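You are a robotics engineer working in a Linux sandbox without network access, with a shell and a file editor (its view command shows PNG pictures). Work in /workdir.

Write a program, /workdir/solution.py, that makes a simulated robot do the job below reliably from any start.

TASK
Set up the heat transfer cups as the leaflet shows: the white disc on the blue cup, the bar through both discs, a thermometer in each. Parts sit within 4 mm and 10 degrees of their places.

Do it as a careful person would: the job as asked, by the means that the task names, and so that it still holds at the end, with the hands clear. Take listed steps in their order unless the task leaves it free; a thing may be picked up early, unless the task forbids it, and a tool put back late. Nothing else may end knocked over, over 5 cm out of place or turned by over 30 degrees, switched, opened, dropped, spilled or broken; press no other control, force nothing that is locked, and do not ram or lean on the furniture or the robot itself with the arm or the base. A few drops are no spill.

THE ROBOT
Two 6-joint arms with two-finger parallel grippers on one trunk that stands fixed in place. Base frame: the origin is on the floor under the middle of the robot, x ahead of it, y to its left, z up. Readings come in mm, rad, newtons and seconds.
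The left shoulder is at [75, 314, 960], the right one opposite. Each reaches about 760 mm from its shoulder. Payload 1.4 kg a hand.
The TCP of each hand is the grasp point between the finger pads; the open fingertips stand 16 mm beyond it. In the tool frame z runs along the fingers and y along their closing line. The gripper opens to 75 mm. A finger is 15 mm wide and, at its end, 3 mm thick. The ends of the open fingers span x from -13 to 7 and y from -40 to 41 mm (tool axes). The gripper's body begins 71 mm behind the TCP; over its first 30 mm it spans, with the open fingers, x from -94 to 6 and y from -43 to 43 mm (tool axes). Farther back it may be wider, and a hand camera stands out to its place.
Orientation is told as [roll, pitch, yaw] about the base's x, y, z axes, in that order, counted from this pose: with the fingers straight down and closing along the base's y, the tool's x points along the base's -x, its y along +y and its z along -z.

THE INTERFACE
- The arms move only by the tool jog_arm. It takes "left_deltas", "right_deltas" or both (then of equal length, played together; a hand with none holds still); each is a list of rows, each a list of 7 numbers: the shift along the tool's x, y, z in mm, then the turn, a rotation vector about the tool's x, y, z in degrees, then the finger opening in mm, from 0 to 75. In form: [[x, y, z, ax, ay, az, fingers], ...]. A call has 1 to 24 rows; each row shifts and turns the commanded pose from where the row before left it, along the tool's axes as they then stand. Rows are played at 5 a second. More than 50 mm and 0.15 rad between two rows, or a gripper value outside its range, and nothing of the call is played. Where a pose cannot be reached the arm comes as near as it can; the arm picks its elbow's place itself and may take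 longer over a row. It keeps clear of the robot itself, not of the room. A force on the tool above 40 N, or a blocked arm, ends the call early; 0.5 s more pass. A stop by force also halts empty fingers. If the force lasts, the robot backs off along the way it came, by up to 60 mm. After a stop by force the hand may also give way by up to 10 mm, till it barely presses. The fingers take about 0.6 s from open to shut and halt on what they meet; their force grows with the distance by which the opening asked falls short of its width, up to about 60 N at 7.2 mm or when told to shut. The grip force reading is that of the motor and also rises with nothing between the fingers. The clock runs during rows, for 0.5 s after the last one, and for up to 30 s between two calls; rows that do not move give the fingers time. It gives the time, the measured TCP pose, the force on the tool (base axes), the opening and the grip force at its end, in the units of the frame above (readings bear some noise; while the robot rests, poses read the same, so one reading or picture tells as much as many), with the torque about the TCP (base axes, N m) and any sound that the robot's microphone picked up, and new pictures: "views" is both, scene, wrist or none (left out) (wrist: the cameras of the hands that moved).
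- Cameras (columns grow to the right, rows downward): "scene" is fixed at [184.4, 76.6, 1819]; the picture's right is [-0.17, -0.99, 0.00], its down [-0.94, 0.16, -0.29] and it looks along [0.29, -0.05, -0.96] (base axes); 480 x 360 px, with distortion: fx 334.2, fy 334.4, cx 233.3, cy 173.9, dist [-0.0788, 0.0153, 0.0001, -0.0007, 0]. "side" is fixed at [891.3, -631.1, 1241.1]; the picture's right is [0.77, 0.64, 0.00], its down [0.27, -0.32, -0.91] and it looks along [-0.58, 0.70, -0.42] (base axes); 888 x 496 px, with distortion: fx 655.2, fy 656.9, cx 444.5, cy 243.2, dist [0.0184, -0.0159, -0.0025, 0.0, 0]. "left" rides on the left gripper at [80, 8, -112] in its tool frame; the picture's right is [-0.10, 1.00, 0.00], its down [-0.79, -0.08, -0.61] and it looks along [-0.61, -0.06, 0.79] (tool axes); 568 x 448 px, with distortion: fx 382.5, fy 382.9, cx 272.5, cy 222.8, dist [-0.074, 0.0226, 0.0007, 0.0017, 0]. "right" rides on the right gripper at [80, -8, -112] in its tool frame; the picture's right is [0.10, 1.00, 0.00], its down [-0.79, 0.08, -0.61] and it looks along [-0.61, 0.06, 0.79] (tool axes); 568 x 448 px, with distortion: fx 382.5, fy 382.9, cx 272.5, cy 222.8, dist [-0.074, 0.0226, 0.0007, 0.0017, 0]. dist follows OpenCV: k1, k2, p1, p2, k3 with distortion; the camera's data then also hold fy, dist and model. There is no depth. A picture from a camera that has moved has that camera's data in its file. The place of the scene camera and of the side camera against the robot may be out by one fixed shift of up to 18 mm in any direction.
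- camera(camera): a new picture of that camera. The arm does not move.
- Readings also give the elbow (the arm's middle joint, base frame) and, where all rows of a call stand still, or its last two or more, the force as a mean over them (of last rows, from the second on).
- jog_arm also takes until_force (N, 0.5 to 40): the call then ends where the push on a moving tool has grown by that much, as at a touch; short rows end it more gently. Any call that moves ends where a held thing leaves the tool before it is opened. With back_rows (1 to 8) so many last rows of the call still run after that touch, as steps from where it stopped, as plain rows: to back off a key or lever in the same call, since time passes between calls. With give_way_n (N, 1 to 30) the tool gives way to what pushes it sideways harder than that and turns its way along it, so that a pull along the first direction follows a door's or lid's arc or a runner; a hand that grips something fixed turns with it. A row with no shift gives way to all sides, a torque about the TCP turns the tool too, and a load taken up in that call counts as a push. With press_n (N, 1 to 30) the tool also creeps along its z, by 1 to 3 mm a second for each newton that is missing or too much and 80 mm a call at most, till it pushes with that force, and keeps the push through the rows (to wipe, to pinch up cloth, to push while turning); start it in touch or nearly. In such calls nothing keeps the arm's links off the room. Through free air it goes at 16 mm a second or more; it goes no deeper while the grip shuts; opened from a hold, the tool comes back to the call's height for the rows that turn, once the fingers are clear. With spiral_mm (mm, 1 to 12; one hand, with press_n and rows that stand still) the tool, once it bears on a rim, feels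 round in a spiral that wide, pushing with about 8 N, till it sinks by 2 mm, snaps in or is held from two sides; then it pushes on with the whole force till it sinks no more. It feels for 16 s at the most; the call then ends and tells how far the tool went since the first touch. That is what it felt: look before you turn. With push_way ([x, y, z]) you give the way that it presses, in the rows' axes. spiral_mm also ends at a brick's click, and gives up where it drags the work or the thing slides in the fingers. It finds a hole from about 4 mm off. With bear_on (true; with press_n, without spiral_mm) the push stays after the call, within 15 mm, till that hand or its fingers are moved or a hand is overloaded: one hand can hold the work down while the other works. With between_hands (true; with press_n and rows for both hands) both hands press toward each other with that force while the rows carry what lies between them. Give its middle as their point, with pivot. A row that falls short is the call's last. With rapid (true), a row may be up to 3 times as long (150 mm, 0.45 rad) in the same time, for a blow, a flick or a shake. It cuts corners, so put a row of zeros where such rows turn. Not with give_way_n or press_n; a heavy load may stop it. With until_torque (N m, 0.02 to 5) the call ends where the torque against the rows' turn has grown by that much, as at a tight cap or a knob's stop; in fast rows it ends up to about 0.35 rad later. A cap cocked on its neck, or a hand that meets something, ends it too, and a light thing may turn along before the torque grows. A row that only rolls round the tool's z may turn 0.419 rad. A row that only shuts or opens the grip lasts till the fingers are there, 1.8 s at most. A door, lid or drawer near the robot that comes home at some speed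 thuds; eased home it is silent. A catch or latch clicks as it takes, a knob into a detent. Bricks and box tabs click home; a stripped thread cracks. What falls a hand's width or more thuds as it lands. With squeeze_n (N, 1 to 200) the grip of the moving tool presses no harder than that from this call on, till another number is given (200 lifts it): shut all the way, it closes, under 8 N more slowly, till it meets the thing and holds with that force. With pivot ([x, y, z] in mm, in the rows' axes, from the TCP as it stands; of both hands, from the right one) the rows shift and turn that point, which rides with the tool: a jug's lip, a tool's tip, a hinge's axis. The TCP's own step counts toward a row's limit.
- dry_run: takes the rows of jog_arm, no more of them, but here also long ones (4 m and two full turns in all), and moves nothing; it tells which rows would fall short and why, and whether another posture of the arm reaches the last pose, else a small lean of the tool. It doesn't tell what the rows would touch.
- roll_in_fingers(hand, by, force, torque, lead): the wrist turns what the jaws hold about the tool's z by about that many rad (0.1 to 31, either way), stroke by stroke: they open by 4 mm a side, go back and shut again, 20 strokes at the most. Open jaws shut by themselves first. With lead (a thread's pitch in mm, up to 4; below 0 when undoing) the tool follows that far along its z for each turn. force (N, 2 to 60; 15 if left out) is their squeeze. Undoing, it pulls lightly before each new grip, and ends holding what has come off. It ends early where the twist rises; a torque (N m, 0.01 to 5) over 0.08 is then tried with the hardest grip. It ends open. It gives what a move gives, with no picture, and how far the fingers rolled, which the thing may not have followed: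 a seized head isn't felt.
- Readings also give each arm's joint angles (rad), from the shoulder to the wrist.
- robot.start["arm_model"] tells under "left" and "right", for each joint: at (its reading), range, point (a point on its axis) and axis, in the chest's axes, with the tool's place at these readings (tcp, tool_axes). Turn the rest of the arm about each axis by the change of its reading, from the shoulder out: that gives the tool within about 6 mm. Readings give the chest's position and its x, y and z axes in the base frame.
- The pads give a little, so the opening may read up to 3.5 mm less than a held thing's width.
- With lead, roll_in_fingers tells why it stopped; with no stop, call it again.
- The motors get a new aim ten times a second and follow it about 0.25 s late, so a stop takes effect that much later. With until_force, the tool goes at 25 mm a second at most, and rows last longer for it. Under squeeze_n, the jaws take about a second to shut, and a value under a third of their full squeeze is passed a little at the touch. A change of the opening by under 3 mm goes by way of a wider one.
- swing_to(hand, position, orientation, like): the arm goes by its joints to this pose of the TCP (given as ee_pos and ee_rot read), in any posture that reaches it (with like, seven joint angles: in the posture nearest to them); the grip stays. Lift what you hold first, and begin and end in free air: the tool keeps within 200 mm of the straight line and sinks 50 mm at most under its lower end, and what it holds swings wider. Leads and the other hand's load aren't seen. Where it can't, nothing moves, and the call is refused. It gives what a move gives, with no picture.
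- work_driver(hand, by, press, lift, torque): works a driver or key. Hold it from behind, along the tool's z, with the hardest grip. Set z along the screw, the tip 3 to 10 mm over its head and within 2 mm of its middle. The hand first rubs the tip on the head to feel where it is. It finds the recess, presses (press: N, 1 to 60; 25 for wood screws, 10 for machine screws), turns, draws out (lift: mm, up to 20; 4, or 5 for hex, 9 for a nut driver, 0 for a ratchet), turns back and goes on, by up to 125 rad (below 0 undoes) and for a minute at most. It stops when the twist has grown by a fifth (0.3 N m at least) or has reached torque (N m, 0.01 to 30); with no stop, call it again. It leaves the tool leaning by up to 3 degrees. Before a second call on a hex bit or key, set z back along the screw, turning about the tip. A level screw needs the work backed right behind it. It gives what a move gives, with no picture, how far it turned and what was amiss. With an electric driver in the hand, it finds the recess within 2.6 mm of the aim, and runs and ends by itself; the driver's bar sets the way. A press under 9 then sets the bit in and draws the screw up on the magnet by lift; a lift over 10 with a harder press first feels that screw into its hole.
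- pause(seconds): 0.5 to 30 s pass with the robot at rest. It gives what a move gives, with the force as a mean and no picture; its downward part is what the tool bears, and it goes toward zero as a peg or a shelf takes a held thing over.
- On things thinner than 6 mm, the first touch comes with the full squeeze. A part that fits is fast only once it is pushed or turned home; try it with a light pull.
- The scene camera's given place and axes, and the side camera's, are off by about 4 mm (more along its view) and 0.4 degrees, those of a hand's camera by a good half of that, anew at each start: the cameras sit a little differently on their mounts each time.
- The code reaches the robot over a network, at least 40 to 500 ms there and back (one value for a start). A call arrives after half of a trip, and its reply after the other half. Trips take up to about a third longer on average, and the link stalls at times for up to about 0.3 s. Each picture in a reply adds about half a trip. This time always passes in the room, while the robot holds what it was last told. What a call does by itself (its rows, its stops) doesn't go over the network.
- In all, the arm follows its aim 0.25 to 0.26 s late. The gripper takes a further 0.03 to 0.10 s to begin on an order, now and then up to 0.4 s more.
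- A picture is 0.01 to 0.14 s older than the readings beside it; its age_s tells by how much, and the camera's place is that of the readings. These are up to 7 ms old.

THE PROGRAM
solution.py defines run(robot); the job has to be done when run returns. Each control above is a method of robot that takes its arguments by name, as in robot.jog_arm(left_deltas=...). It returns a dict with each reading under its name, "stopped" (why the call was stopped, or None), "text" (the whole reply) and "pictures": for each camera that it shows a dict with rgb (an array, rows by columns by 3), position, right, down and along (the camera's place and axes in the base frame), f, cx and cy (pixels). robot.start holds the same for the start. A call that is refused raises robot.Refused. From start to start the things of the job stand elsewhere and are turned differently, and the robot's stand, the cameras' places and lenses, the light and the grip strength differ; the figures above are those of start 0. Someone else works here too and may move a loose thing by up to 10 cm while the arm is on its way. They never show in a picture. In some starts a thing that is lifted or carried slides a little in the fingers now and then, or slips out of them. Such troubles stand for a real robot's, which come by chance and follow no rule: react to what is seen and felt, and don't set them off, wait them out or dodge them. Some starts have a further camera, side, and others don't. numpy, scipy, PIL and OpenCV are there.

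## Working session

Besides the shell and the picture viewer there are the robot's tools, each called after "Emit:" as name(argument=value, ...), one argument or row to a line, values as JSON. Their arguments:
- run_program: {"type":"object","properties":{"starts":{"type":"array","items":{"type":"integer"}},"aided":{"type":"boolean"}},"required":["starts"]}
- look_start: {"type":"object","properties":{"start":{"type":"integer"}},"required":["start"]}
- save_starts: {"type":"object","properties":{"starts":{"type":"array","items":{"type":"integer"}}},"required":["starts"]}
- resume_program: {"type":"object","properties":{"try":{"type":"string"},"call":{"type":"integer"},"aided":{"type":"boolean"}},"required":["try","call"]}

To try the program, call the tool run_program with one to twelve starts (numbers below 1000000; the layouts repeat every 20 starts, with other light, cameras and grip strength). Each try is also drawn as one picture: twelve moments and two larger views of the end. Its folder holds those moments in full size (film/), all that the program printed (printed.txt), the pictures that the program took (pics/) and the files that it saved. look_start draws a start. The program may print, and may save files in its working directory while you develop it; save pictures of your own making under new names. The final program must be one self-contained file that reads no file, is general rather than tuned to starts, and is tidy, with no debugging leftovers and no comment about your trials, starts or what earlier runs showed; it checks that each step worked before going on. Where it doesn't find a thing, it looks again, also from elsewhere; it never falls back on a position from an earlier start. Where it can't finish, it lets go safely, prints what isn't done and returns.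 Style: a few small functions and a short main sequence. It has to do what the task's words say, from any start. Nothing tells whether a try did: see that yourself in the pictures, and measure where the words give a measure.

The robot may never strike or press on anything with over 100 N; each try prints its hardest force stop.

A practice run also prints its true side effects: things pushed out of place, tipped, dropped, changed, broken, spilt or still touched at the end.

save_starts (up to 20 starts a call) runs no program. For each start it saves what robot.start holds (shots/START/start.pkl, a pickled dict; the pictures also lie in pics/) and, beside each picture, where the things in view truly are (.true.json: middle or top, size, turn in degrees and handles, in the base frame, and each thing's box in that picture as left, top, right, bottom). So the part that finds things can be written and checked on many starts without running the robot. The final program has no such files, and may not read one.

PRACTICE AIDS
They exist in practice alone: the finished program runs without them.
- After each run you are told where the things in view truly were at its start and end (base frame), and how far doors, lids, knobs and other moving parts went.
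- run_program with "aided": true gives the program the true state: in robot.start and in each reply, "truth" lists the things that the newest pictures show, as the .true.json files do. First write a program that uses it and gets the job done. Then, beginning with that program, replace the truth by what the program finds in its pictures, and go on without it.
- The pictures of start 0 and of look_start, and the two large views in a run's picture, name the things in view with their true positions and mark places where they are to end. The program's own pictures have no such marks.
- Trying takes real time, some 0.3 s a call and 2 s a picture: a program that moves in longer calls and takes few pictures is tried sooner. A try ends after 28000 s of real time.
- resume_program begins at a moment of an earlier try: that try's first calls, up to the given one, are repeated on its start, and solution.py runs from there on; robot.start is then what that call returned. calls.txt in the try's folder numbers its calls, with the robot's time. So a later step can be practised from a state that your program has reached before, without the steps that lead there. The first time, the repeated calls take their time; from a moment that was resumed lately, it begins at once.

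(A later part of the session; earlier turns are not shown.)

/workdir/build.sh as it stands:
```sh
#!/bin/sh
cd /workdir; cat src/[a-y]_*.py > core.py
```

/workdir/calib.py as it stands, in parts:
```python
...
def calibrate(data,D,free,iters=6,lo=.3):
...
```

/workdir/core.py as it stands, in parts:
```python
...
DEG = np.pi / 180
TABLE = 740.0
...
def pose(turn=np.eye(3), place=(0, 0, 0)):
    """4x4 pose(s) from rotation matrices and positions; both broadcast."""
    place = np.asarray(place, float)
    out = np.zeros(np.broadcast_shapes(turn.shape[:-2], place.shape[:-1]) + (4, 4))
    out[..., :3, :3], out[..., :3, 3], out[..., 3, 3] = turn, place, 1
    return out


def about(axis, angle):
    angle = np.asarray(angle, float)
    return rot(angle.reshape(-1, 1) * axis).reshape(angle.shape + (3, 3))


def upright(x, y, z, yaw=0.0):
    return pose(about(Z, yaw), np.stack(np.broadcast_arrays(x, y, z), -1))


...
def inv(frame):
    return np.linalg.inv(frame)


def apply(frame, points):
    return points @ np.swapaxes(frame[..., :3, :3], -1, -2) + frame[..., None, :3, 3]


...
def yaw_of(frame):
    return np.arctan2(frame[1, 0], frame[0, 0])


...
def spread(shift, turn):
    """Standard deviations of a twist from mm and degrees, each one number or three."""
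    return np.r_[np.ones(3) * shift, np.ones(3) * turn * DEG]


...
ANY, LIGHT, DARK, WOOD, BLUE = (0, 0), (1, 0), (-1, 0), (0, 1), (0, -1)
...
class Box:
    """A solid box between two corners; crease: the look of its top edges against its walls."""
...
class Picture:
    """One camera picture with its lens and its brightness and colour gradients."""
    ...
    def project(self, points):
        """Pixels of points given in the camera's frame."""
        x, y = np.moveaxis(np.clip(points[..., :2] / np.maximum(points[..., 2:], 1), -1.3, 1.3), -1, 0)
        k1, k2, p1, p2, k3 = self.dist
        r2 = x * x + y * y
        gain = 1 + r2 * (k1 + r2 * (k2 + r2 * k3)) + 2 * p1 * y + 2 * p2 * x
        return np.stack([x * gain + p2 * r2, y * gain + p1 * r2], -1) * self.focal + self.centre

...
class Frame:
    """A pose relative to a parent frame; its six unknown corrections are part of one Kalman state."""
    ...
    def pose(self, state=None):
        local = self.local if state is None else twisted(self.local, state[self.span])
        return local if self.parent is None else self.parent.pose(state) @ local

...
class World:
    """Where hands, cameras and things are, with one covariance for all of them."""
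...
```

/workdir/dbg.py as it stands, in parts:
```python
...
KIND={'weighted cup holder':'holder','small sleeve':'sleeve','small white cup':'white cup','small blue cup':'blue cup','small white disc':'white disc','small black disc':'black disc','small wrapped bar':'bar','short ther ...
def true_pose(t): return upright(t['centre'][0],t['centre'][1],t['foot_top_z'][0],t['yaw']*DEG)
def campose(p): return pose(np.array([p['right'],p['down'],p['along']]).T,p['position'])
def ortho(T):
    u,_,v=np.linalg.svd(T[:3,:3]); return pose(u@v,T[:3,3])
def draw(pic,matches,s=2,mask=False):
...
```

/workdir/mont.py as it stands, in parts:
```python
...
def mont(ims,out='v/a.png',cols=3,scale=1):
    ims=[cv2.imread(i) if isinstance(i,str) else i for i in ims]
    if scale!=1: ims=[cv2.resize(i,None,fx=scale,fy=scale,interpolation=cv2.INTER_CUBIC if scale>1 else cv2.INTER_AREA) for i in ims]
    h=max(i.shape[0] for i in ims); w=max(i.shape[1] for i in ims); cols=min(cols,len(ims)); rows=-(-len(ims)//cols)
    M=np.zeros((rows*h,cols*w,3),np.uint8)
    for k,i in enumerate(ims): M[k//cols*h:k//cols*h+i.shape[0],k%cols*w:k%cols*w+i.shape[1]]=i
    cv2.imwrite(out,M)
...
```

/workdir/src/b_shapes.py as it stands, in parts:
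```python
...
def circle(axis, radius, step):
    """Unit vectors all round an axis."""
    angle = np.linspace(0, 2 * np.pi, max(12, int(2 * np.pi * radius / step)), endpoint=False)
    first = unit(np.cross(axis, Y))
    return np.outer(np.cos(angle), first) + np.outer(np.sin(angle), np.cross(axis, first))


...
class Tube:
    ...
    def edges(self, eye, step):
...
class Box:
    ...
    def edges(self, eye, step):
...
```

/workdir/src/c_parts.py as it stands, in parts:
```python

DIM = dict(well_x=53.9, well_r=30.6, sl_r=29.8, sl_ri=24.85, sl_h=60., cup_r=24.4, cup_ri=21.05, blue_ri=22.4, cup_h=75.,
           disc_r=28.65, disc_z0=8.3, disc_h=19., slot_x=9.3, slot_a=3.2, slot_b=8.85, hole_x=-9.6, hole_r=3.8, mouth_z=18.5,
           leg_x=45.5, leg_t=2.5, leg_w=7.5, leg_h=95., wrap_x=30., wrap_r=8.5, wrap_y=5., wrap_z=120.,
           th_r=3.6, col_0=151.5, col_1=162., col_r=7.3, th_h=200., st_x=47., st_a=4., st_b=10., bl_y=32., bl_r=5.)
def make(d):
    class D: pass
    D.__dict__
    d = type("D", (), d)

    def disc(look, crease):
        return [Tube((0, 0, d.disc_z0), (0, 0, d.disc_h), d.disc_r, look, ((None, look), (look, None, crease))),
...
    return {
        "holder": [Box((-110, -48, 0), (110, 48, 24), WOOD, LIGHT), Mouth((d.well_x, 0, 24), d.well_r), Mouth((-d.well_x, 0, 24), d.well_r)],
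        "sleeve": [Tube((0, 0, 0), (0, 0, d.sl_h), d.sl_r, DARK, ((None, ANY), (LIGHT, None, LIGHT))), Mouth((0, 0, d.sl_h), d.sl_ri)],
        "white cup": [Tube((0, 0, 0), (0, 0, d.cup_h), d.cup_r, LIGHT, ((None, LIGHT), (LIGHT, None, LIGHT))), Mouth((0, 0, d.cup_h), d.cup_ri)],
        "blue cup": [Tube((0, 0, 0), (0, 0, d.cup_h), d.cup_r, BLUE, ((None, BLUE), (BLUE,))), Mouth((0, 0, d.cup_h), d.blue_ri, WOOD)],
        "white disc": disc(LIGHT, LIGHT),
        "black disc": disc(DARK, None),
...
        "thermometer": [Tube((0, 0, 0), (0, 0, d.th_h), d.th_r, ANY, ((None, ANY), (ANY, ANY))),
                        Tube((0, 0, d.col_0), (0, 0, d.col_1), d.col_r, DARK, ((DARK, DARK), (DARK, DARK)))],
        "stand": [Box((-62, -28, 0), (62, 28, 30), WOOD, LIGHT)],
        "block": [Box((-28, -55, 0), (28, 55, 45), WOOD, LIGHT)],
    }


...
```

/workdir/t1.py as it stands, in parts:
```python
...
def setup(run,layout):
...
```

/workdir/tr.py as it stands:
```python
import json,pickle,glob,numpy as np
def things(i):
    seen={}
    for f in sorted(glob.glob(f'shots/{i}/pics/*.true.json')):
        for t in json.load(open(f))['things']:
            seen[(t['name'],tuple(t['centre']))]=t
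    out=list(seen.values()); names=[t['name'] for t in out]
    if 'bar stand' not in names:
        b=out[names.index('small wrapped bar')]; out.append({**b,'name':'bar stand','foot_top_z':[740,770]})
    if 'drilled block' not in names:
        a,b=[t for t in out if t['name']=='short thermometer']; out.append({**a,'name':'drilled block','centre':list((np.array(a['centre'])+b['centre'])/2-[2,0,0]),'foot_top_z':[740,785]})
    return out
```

View /workdir/v/a.png

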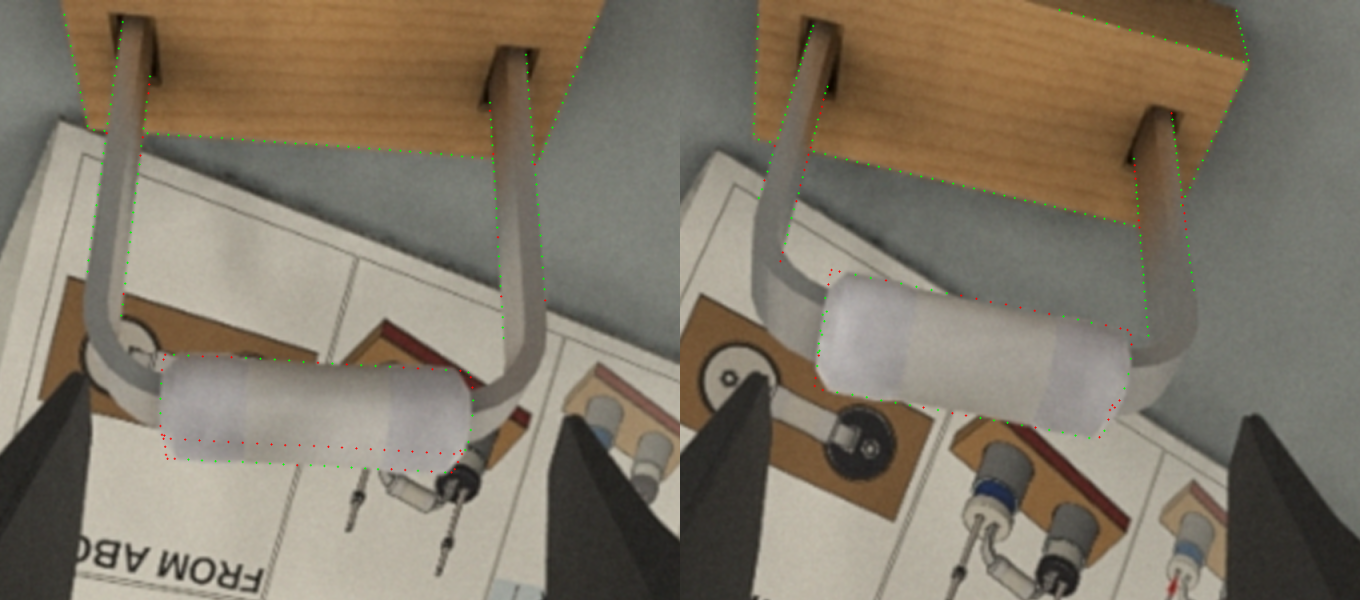

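```bash
cd /workdir; export OMP_NUM_THREADS=1 OPENBLAS_NUM_THREADS=1; python3 - <<'E'
s=open('src/c_parts.py').read()
s=s.replace('Box((-110, -48, 0), (110, 48, 24), WOOD','Box((-d.ho_x, -d.ho_y, d.ho_0), (d.ho_x, d.ho_y, 24), WOOD').replace('well_x=53.9,','ho_x=110., ho_y=48., ho_0=0., well_x=55.,').replace('sl_r=29.8','sl_r=30.').replace('leg_x=45.5, leg_t=2.5, leg_w=7.5','leg_x=46., leg_t=2.5, leg_w=8.')
open('src/c_parts.py','w').write(s)
E
./build.sh; cat > t3.py <<'E'
from calib import *
data=setup('006_start58',18); D=dict(DIM)
calibrate(data,D,[k for k in D if k[:3] not in('st_','bl_') and k not in('leg_h','sl_h','cup_h','disc_h','well_x','leg_x')],6)
ims=[draw(d[5],d[5].last,3) for d in data if d[0] in('holder',)]
mont([ims[3][0:700,300:1500]],cols=1,scale=1)
E
python3 t3.py > t3.out &
cat > src/f_survey.py <<'E'


# ---------------------------------------------------------------- finding things by colour

def ring(radius, height, count=12):
    return radius * circle(Z, count + 0.5, 2 * np.pi) + height * Z


def patch(xs, ys, height):
    return np.array([(x, y, height) for x in xs for y in ys], float)


def border(half_x, half_y, height):
    return np.vstack([patch(np.linspace(-0.8, 0.8, 5) * half_x, (-half_y, half_y), height),
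                      patch((-half_x, half_x), np.linspace(-0.7, 0.7, 4) * half_y, height)])


def leaflet_face(xs, shares):
    return np.array([(x, -96 + 190 * share, 265 * share) for x in xs for share in shares])


# Ranges of log brightness and of log red over blue, both against the table top.
TONES = {"table": (-0.4, 0.18, -0.12, 0.15), "wood": (-0.45, 0.5, 0.6, 1.3), "white": (0.3, 2, -0.15, 0.3),
         "black": (-5, -0.85, -0.35, 0.3), "blue": (-1.2, 0.2, -4, -0.45), "rim": (0.1, 1, -0.35, -0.02),
         "pale": (0.15, 2, -0.02, 0.3), "shade": (-1.6, -0.3, -0.4, 0.3), "dim": (-1.6, 0, -0.6, 0.3),
         "well": (-0.7, 0.1, 0.6, 1.4)}
# For each kind: the turn after which it looks the same again, and groups of points with their tone.
COLOURS = {
    "leaflet": (2 * np.pi, [(leaflet_face(np.linspace(-195, 195, 9), (0.03, 0.45, 0.85)), "white"),
                            (leaflet_face((-203, 203), np.linspace(0.1, 0.95, 6)), "white"),
                            (patch(np.linspace(-200, 200, 9), [-112], 0), "table"),
                            (leaflet_face((-226, 226), np.linspace(0.05, 0.6, 5)), "table")]),
    "holder": (np.pi, [(border(102, 40, 25), "wood"), (patch((-65, -55, -45, 45, 55, 65), (-10, 10), 20), "well"),
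                       (border(124, 62, 10), "table")]),
    "stand": (np.pi, [(border(56, 22, 30), "wood"), (patch((-22, -11, 0, 11, 22), (-5, 5), 125), "white"),
                      (border(76, 42, 15), "table")]),
    "block": (np.pi, [(border(22, 49, 45), "wood"), (patch([0], (-12, 0, 12), 45), "wood"), (border(46, 73, 25), "table")]),
    "blue cup": (0, [(ring(23, 70), "blue"), (ring(19, 25), "blue"), (ring(8, 75), "dim"), (ring(46, 40), "table")]),
    "white disc": (0, [(ring(22, 20), "white"), (ring(40, 15), "table")]),
    "black disc": (0, [(ring(22, 20), "black"), (ring(8, 20), "black"), (ring(42, 15), "table")]),
    "sleeve": (0, [(ring(27.5, 60), "rim"), (ring(15, 60), "shade"), (ring(48, 35), "table")]),
    "white cup": (0, [(ring(22.5, 75), "pale"), (ring(9, 75), "dim"), (ring(46, 40), "table")]),
}
CELL = 2.5
AREA = np.arange(40, 1100, CELL), np.arange(-800, 850, CELL)


class Plan:
    """A picture seen as maps of the table top, one for each height and tone."""

    def __init__(self, picture):
        self.picture, self.layers, self.maps = picture, {}, {}
        rgb = np.log(cv2.GaussianBlur(picture.rgb, (0, 0), 0.5) + 6)
        self.tones = np.dstack([rgb.mean(2), rgb[..., 0] - rgb[..., 2]])
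        self.tones[picture.covered] = np.nan
        middle = self.layer(0)[110:250, 200:480].reshape(-1, 2)
        counts, *bins = np.histogram2d(*middle[np.isfinite(middle[:, 0])].T, (np.arange(4, 5.6, 0.04), np.arange(-0.5, 0.5, 0.02)))
        peak = np.unravel_index(cv2.GaussianBlur(counts, (0, 0), 1.5).argmax(), counts.shape)
        self.table = np.array([edges[i:i + 2].mean() for edges, i in zip(bins, peak)])

    def layer(self, height):
        if height not in self.layers:
            grid = np.stack(np.broadcast_arrays(AREA[0][:, None], AREA[1], TABLE + height), -1)
            pixels = self.picture.project(apply(inv(self.picture.camera.pose()), grid)).astype(np.float32)
            self.layers[height] = cv2.remap(self.tones, pixels, None, cv2.INTER_LINEAR, borderValue=(np.nan,) * 4)
        return self.layers[height]

    def tone_map(self, tone, height):
        if (tone, height) not in self.maps:
            values, (low, high) = self.layer(height) - self.table, np.reshape(TONES[tone], (2, 2)).T
            outside = np.maximum(np.maximum(low - values, values - high), 0) / (0.12, 0.08)
            fit = np.nan_to_num(np.exp(-(outside ** 2).sum(2)), nan=0.4).astype(np.float32)
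            self.maps[tone, height] = np.pad(fit, 120, constant_values=0.4)
        return self.maps[tone, height]

    def scores(self, groups, turn):
        rows, columns, total = len(AREA[0]), len(AREA[1]), 1.0
        for points, tone in groups:
            cells = np.round(points @ turn.T / (CELL, CELL, 5)).astype(int) + (120, 120, 0)
            fit = sum(self.tone_map(tone, 5 * z)[x:x + rows, y:y + columns] for x, y, z in cells) / len(cells)
            total = total * (0.1 + 0.9 * fit)
        return total ** (1 / len(groups))

    def candidates(self, kind, count=5):
        """The best places for a kind of thing, as (score, pose)."""
        period, groups = COLOURS[kind]
        yaws = np.arange(0, period or 0.01, 6 * DEG)
        best, which = 0.0, 0
        for i, yaw in enumerate(yaws):
            score = self.scores(groups, about(Z, yaw))
            best, which = np.maximum(best, score), np.where(score > best, i, which)
        found = []
        for _ in range(count):
            x, y = np.unravel_index(best.argmax(), best.shape)
            found.append((best[x, y], upright(AREA[0][x], AREA[1][y], TABLE, yaws[which[x, y]])))
            best[max(x - 18, 0):x + 19, max(y - 18, 0):y + 19] = 0
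        return found
E
./build.sh; cat > t4.py <<'E'
from dbg import *
import tr,sys
for i in map(int,sys.argv[1:]):
    p=pickle.load(open(f'shots/{i}/start.pkl','rb'))['pictures']['scene']; w=World(); pic=Picture(p); pic.camera=Frame(w,None,ortho(campose(p)),spread(10,.4))
    t0=time.time(); pl=Plan(pic); T=tr.things(i%20); s=f'{i} '
    for k in COLOURS:
        c=pl.candidates(k); tt=[true_pose(t) for t in T if KIND.get(t['name'])==k]
        hit=[min([np.linalg.norm((P-t)[:2,3]) for t in tt]+[999])<35 for _,P in c]
        if k=='leaflet': s+=f'leaf {c[0][0]:.2f} {c[0][1][:2,3].round(0)} {yaw_of(c[0][1])/DEG:.0f}'; continue
        s+=f' | {k[:2]+k[-3:-2]} '+','.join(f'{sc:.2f}'[1:] for (sc,_),h in zip(c,hit) if h)+'/'+f'{max(sc for (sc,_),h in zip(c,hit) if not h):.2f}'[1:]
    print(s,f'{time.time()-t0:.0f}s')
E
python3 t4.py $(seq 0 19); wait; cat t3.out
```

```text
0 leaf 0.88 [698. 392.] -48 | hod .98/.72 | sta .81/.67 | blo .88/.87 | blc .76/.57 | whi .00/.90 | bli .00/.85 | sle .00,.00/.74 | whc .94/.91 3s
1 leaf 0.87 [745. 288.] -24 | hod .98/.66 | sta .85/.63 | blo .83/.84 | blc .55/.52 | whi .00/.83 | bli .85/.84 | sle .99,.88/.66 | whc /.87 3s
2 leaf 0.93 [805. 215.] -84 | hod .92/.71 | sta .81/.61 | blo .83/.84 | blc .73/.50 | whi .00/.87 | bli .00/.83 | sle .97/.86 | whc .99/.86 3s
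3 leaf 0.88 [818.  15.] -102 | hod .92/.68 | sta .80/.60 | blo .84/.83 | blc /.53 | whi .00/.87 | bli .00/.89 | sle .00,.97/.84 | whc .91/.93 3s
4 leaf 0.94 [742.   2.] -90 | hod .82/.74 | sta .81/.62 | blo .90/.84 | blc .69/.49 | whi .00/.91 | bli /.85 | sle .00,.00/.77 | whc /.90 3s
5 leaf 0.92 [852.  15.] -108 | hod .99/.77 | sta .90/.64 | blo .95/.92 | blc .76/.51 | whi .00/.84 | bli .00/.85 | sle .00,.00/.86 | whc .98/.88 3s
6 leaf 0.92 [798. 145.] -96 | hod .99,.72/.76 | sta .94/.64 | blo .93/.97 | blc .84/.52 | whi .00/.82 | bli /.88 | sle .98/.89 | whc .86/.85 3s
7 leaf 0.93 [805. -28.] -84 | hod .86/.75 | sta .85/.59 | blo .86/.85 | blc .77/.50 | whi .00/.89 | bli .00/.89 | sle .00,.99/.81 | whc .95/.85 3s
8 leaf 0.92 [788.  75.] -96 | hod .60/.59 | sta .92/.62 | blo .96/.91 | blc .79/.51 | whi .00/.87 | bli .00/.97 | sle .95/.81 | whc .96/.90 2s
9 leaf 0.92 [928. 202.] -78 | hod .95/.77 | sta .85/.63 | blo .93/.89 | blc .76/.50 | whi .00/.83 | bli .00/.88 | sle .00,.99/.91 | whc .99/.90 2s
10 leaf 0.94 [798. -90.] -108 | hod .99/.77 | sta .92/.60 | blo .94/.95 | blc .86/.50 | whi .00/.85 | bli .00/.91 | sle .00,.99/.86 | whc .00/.88 3s
11 leaf 0.96 [740.  75.] -96 | hod .00/.78 | sta .86/.60 | blo .95/.87 | blc .74/.53 | whi .00/.87 | bli .00/.85 | sle .00,.84/.92 | whc .00/.88 3s
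12 leaf 0.87 [760.  98.] -96 | hod .95/.75 | sta .82/.60 | blo .85/.86 | blc .76/.52 | whi .00/.89 | bli .00/.84 | sle .00,.00/.82 | whc .95/.90 3s
13 leaf 0.87 [818. 190.] -102 | hod .98,.75/.78 | sta .83/.62 | blo .83/.84 | blc .77/.50 | whi .00/.92 | bli .00/.82 | sle .00,.99/.81 | whc .91/.88 3s
14 leaf 0.90 [690.  82.] -90 | hod .88/.70 | sta .82/.60 | blo .90/.81 | blc .66/.50 | whi /.87 | bli .00/.72 | sle .93,.90/.89 | whc .90/.88 3s
15 leaf 0.96 [770. 150.] -78 | hod .92/.72 | sta .82/.56 | blo .91/.86 | blc .70/.56 | whi .00/.84 | bli .00/.83 | sle .99/.89 | whc .94/.89 3s
16 leaf 0.91 [ 795. -128.] -108 | hod .71/.70 | sta .94/.64 | blo .94/.93 | blc .73/.56 | whi .98/.89 | bli .00/.89 | sle .00,.92/.89 | whc .90/.91 3s
17 leaf 0.87 [905. 112.] 90 | hod .94,.61/.74 | sta .78/.62 | blo .91/.84 | blc /.51 | whi .00/.88 | bli .00/.85 | sle .00,.97/.82 | whc .99/.88 3s
18 leaf 0.95 [765. -35.] -108 | hod .98/.73 | sta .95/.68 | blo .85/.95 | blc .79/.50 | whi .00/.89 | bli .99/.93 | sle .84/.81 | whc /.89 3s
19 leaf 0.93 [872. -28.] -84 | hod .65/.67 | sta .83/.63 | blo .94/.81 | blc .73/.56 | whi .00/.93 | bli .00/.92 | sle .00,.00/.76 | whc .98/.91 3s
{'white disc': (28, 0.93), 'stand': (9, 0.89), 'white cup': (15, 0.84), 'holder': (29, 0.87), 'sleeve': (14, 0.74), 'black disc': (2, 0.83), 'blue cup': (12, 0.69), 'bar': (7, 0.57), 'thermometer': (6, 0.73), 'block': (1, 0.92)}
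ho_x=111.12(0.04), ho_y=48.64(0.02), ho_0=2.90(0.11), well_r=30.67(0.02), sl_r=29.91(0.05), sl_ri=24.95(0.05), cup_r=24.57(0.02), cup_ri=21.19(0.04), blue_ri=22.39(0.05), disc_r=28.91(0.03), disc_z0=8.17(0.06), slot_x=9.11(0.05), slot_a=3.22(0.03), slot_b=8.85(0.06), hole_x=-9.97(0.07), hole_r=3.80(0.04), mouth_z=18.64(0.06), leg_t=2.50(0.05), leg_w=8.02(0.10), wrap_x=30.44(0.10), wrap_r=8.61(0.12), wrap_y=4.52(0.21), wrap_z=119.71(0.52), th_r=3.66(0.04), col_0=151.14(0.75), col_1=161.25(0.69), col_r=7.39(0.10), th_h=200.11(0.62)
```

```bash
cd /workdir; ls; wc -l src/*.py; cat build.sh; cat src/a_geom.py src/b_shapes.py src/c_parts.py
```

```text
__pycache__
build.sh
calib.py
core.py
dat.py
dbg.py
ex.py
kin.py
mont.py
pics
plan1.py
runs
shots
solution.py
src
start0
t1.py
t2.py
t3.out
t3.py
t4.py
tr.py
v
  149 src/a_geom.py
   96 src/b_shapes.py
   34 src/c_parts.py
  120 src/d_vision.py
  179 src/e_world.py
   97 src/f_survey.py
  675 total
#!/bin/sh
cd /workdir; cat src/[a-y]_*.py > core.py
"""Sets up the heat transfer cups as the leaflet shows, guided by the hand cameras."""
import cv2
import numpy as np
from scipy.ndimage import map_coordinates
from scipy.spatial import ConvexHull
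from scipy.spatial.transform import Rotation

X, Y, Z = np.eye(3)
DEG = np.pi / 180
TABLE = 740.0
SIDES = ("left", "right")


class Trouble(Exception):
    """A step did not work out."""


# ---------------------------------------------------------------- poses

def rot(vector):
    return Rotation.from_rotvec(vector).as_matrix()


def rotvec(matrix):
    return Rotation.from_matrix(matrix[..., :3, :3]).as_rotvec()


def pose(turn=np.eye(3), place=(0, 0, 0)):
    """4x4 pose(s) from rotation matrices and positions; both broadcast."""
    place = np.asarray(place, float)
    out = np.zeros(np.broadcast_shapes(turn.shape[:-2], place.shape[:-1]) + (4, 4))
    out[..., :3, :3], out[..., :3, 3], out[..., 3, 3] = turn, place, 1
    return out


def about(axis, angle):
    angle = np.asarray(angle, float)
    return rot(angle.reshape(-1, 1) * axis).reshape(angle.shape + (3, 3))


def upright(x, y, z, yaw=0.0):
    return pose(about(Z, yaw), np.stack(np.broadcast_arrays(x, y, z), -1))


def shifted(frame, shift):
    return pose(place=shift) @ frame


def inv(frame):
    return np.linalg.inv(frame)


def apply(frame, points):
    return points @ np.swapaxes(frame[..., :3, :3], -1, -2) + frame[..., None, :3, 3]


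def unit(vector):
    return vector / np.maximum(np.linalg.norm(vector, axis=-1, keepdims=True), 1e-9)


def wrap(angle):
    return (angle + np.pi) % (2 * np.pi) - np.pi


def yaw_of(frame):
    return np.arctan2(frame[1, 0], frame[0, 0])


def tilt_of(frame):
    return np.arccos(np.clip(frame[2, 2], -1, 1))


def twisted(frame, twist):
    return frame @ pose(rot(twist[3:]), twist[:3])


def adjoint(frame):
    """Carries a twist (shift, turn) given in the frame into the frame's parent."""
    turn, lever = frame[:3, :3], np.cross(frame[:3, 3], frame[:3, :3].T).T
    return np.block([[turn, lever], [np.zeros((3, 3)), turn]])


def spread(shift, turn):
    """Standard deviations of a twist from mm and degrees, each one number or three."""
    return np.r_[np.ones(3) * shift, np.ones(3) * turn * DEG]


# ---------------------------------------------------------------- the arms

BASES = {"left": np.array([60.0, 300, 960]), "right": np.array([60.0, -300, 960])}
LIMITS = np.array([[-2.5, 2.5], [-1.536, 2.059], [0.28, 3.054], [-1.536, 1.536],
                   [-1.536, 1.536], [-2.059, 2.059]])
SHOULDER, UPPER, FORE, WRIST, PALM = 20.0, 264.0, np.array([245.0, 0, 60]), 74.0, np.array([44.0, 0, 166.3])
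FINGERS_DOWN = np.diag([-1.0, 1, -1])


def read_joints(reading, side):
    """Joint angles with the left arm's mirrored signs undone."""
    q, sign = reading[side + "_joint angles"], 1 if side == "right" else -1
    return np.array([sign * q[0], q[1], q[3], q[4], sign * (np.pi / 2 - q[5]), sign * q[6]])


def links(side, q):
    """Poses of the six joints' links and of the tool."""
    q = np.moveaxis(np.asarray(q), -1, 0)
    steps = [pose(about(Z, q[0]), BASES[side]), pose(about(Y, q[1]), SHOULDER * X),
             pose(about(Y, q[2] - np.pi / 2), UPPER * Z), pose(about(Y, q[3]), FORE),
             pose(about(Z, q[4]), WRIST * X), pose(about(Y, np.pi / 2) @ about(Z, q[5])), pose(place=PALM)]
    for i in range(1, 7):
        steps[i] = steps[i - 1] @ steps[i]
    return steps


def forward(side, q):
    return links(side, q)[-1]


def joint_twists(side, q):
    """The base-frame twist that each joint causes, as columns."""
    return np.array([adjoint(link)[:, axis] for link, axis in zip(links(side, q), (5, 4, 4, 4, 5, 5))]).T


def inverse(side, tool):
    """Joint angles for tool pose(s); NaN where the arm is too short."""
    x, y, z = (tool[..., :3, i] for i in range(3))
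    wrist = tool[..., :3, 3] - PALM[0] * x - PALM[2] * z - BASES[side]
    heading = np.arctan2(wrist[..., 1], wrist[..., 0])
    c, s = np.cos(heading), np.sin(heading)
    dip = wrap(np.arctan2(-z[..., 2], z[..., 0] * c + z[..., 1] * s) - np.pi / 2) + np.pi / 2
    out = np.hypot(wrist[..., 0], wrist[..., 1]) - SHOULDER - WRIST * np.cos(dip)
    up, fore = wrist[..., 2] + WRIST * np.sin(dip), np.linalg.norm(FORE)
    cosine = (out ** 2 + up ** 2 - UPPER ** 2 - fore ** 2) / (2 * UPPER * fore)
    bend = np.where(cosine < 1, np.arccos(np.clip(cosine, -1, 1)), np.nan)
    shoulder = np.arctan2(out, up) - np.arctan2(fore * np.sin(bend), UPPER + fore * np.cos(bend))
    elbow = bend + np.arctan2(FORE[2], FORE[0])
    under = -np.stack([np.sin(dip) * c, np.sin(dip) * s, np.cos(dip)], -1)
    swing = np.arcsin(np.clip(z[..., 1] * c - z[..., 0] * s, -1, 1))
    roll = np.arctan2(-(under * y).sum(-1), (under * x).sum(-1))
    return np.stack([heading, shoulder, elbow, dip + np.pi / 2 - shoulder - elbow, swing, roll], -1)


def slack(q):
    """How far the joints are from their nearest limit (negative when out of reach)."""
    return np.nan_to_num(np.minimum(q - LIMITS[:, 0], LIMITS[:, 1] - q), nan=-1.0).min(-1)


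def hand_turn(yaw, pitch, roll=0.0):
    """The tool's axes: from fingers down, leaning forward by pitch and sideways by roll."""
    return about(Z, yaw) @ about(X, roll) @ about(Y, -np.asarray(pitch)) @ FINGERS_DOWN


# ---------------------------------------------------------------- shapes

# How an edge looks from outside to inside: weights of brightness and of red minus blue.
ANY, LIGHT, DARK, WOOD, BLUE = (0, 0), (1, 0), (-1, 0), (0, 1), (0, -1)
FACETS = 18


def convex(corners):
    """Face planes (n, d) of a convex solid, repeated to a common number."""
    planes = np.unique(ConvexHull(corners).equations.round(5), axis=0)
    return np.resize(planes, (FACETS, 4))


def edge_rows(points, along, inward, look):
    return np.hstack([np.broadcast_to(a, (len(points), n))
                      for a, n in ((points, 3), (along, 3), (inward, 3), (look, 2))])


def line(start, end, step):
    count = max(2, int(np.linalg.norm(end - start) / step))
    return start + np.outer((np.arange(count) + 0.5) / count, end - start)


def circle(axis, radius, step):
    """Unit vectors all round an axis."""
    angle = np.linspace(0, 2 * np.pi, max(12, int(2 * np.pi * radius / step)), endpoint=False)
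    first = unit(np.cross(axis, Y))
    return np.outer(np.cos(angle), first) + np.outer(np.sin(angle), np.cross(axis, first))


def corner_edges(points, cap, wall, eye, looks):
    """Edges where a cap and a wall meet; looks: of the cap's outline, the wall's and the crease."""
    sight = eye - points
    cap, wall = np.broadcast_to(cap, points.shape), np.broadcast_to(wall, points.shape)
    sees_cap, sees_wall = (sight * cap).sum(1) > 0, (sight * wall).sum(1) > 0
    cases = (sees_cap & ~sees_wall, -wall), (sees_wall & ~sees_cap, -cap), (sees_cap & sees_wall, -wall)
    return [edge_rows(points, np.cross(cap, wall), inward, look)[seen]
            for (seen, inward), look in zip(cases, looks) if look is not None]


class Tube:
    """A solid cylinder from start to end; caps: the looks of its two rims."""

    def __init__(self, start, end, radius, look=None, caps=((), ())):
        self.start, self.end, self.radius = np.array(start, float), np.array(end, float), radius
        self.axis, self.look, self.caps = unit(self.end - self.start), look, caps
        rim = radius * circle(self.axis, 16.5, 2 * np.pi)
        self.corners = np.vstack([self.start + rim, self.end + rim])

    def edges(self, eye, step):
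        radial, rows = circle(self.axis, self.radius, step), []
        for centre, cap, looks in zip((self.start, self.end), (-self.axis, self.axis), self.caps):
            rows += corner_edges(centre + self.radius * radial, cap, radial, eye, looks)
        away = eye - self.start - self.axis * ((eye - self.start) @ self.axis)
        graze = np.arccos(min(1.0, self.radius / np.linalg.norm(away)))
        for sign in (1, -1) if self.look is not None else ():
            out = rot(sign * graze * self.axis) @ unit(away)
            rows.append(edge_rows(line(self.start, self.end, step) + self.radius * out, self.axis, -out, self.look))
        return rows


class Box:
    """A solid box between two corners; crease: the look of its top edges against its walls."""

    def __init__(self, low, high, look=None, crease=None, top=True):
        self.centre, self.half = np.add(low, high) / 2, np.subtract(high, low) / 2
        self.look, self.crease, self.caps = look, crease, (Z, -Z) if top else (-Z,)
        self.corners = self.centre + self.half * (2 * np.indices((2, 2, 2)).reshape(3, -1).T - 1)

    def edges(self, eye, step):
        rows = []
        for cap, wall in [(c, w) for c in self.caps for w in (X, -X, Y, -Y)] + [(c, w) for c in (X, -X) for w in (Y, -Y)]:
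            middle, half = self.centre + self.half * (cap + wall), self.half * np.cross(cap, wall)
            looks = self.look, self.look, self.crease if cap[2] > 0 else None
            rows += corner_edges(line(middle - half, middle + half, step), cap, wall, eye, looks)
        return rows


class Mouth:
    """The outline of a round (size: radius) or oblong (size: half sides) opening in a top face."""
    corners = None

    def __init__(self, centre, size, look=DARK):
        self.centre, self.size, self.look = np.array(centre, float), size, look

    def edges(self, eye, step):
        if eye[2] < self.centre[2] + 0.12 * np.linalg.norm(eye - self.centre):
            return []
        if np.isscalar(self.size):
            radial = circle(Z, self.size, step / 2 if self.size < 10 else step)
            return [edge_rows(self.centre + self.size * radial, np.cross(Z, radial), -radial, self.look)]
        half = np.r_[self.size, 0]
        return [edge_rows(line(-half * along, half * along, step / 2) + self.centre + half * out, along, -out, self.look)
                for out, along in ((X, Y), (-X, Y), (Y, X), (-Y, X))]


DIM = dict(ho_x=110., ho_y=48., ho_0=0., well_x=55., well_r=30.6, sl_r=30., sl_ri=24.85, sl_h=60., cup_r=24.4, cup_ri=21.05, blue_ri=22.4, cup_h=75.,
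           disc_r=28.65, disc_z0=8.3, disc_h=19., slot_x=9.3, slot_a=3.2, slot_b=8.85, hole_x=-9.6, hole_r=3.8, mouth_z=18.5,
           leg_x=46., leg_t=2.5, leg_w=8., leg_h=95., wrap_x=30., wrap_r=8.5, wrap_y=5., wrap_z=120.,
           th_r=3.6, col_0=151.5, col_1=162., col_r=7.3, th_h=200., st_x=47., st_a=4., st_b=10., bl_y=32., bl_r=5.)


def make(d):
    class D: pass
    D.__dict__
    d = type("D", (), d)

    def disc(look, crease):
        return [Tube((0, 0, d.disc_z0), (0, 0, d.disc_h), d.disc_r, look, ((None, look), (look, None, crease))),
                Tube((0, 0, 0), (0, 0, d.disc_z0), 20), Mouth((d.slot_x, 0, d.mouth_z), (d.slot_a, d.slot_b)),
                Mouth((d.hole_x, 0, d.mouth_z), d.hole_r)]
    return {
        "holder": [Box((-d.ho_x, -d.ho_y, d.ho_0), (d.ho_x, d.ho_y, 24), WOOD, LIGHT), Mouth((d.well_x, 0, 24), d.well_r), Mouth((-d.well_x, 0, 24), d.well_r)],
        "sleeve": [Tube((0, 0, 0), (0, 0, d.sl_h), d.sl_r, DARK, ((None, ANY), (LIGHT, None, LIGHT))), Mouth((0, 0, d.sl_h), d.sl_ri)],
        "white cup": [Tube((0, 0, 0), (0, 0, d.cup_h), d.cup_r, LIGHT, ((None, LIGHT), (LIGHT, None, LIGHT))), Mouth((0, 0, d.cup_h), d.cup_ri)],
        "blue cup": [Tube((0, 0, 0), (0, 0, d.cup_h), d.cup_r, BLUE, ((None, BLUE), (BLUE,))), Mouth((0, 0, d.cup_h), d.blue_ri, WOOD)],
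        "white disc": disc(LIGHT, LIGHT),
        "black disc": disc(DARK, None),
        "bar": [Box((s * d.leg_x - d.leg_t, -d.leg_w, 0), (s * d.leg_x + d.leg_t, d.leg_w, d.leg_h), ANY, top=False) for s in (1, -1)]
        + [Tube((-d.wrap_x, y, d.wrap_z), (d.wrap_x, y, d.wrap_z), d.wrap_r, ANY, ((ANY, ANY), (ANY, ANY))) for y in (d.wrap_y, -d.wrap_y)],
        "thermometer": [Tube((0, 0, 0), (0, 0, d.th_h), d.th_r, ANY, ((None, ANY), (ANY, ANY))),
                        Tube((0, 0, d.col_0), (0, 0, d.col_1), d.col_r, DARK, ((DARK, DARK), (DARK, DARK)))],
        "stand": [Box((-62, -28, 0), (62, 28, 30), WOOD, LIGHT)],
        "block": [Box((-28, -55, 0), (28, 55, 45), WOOD, LIGHT)],
    }


SHAPES = make(DIM)
```

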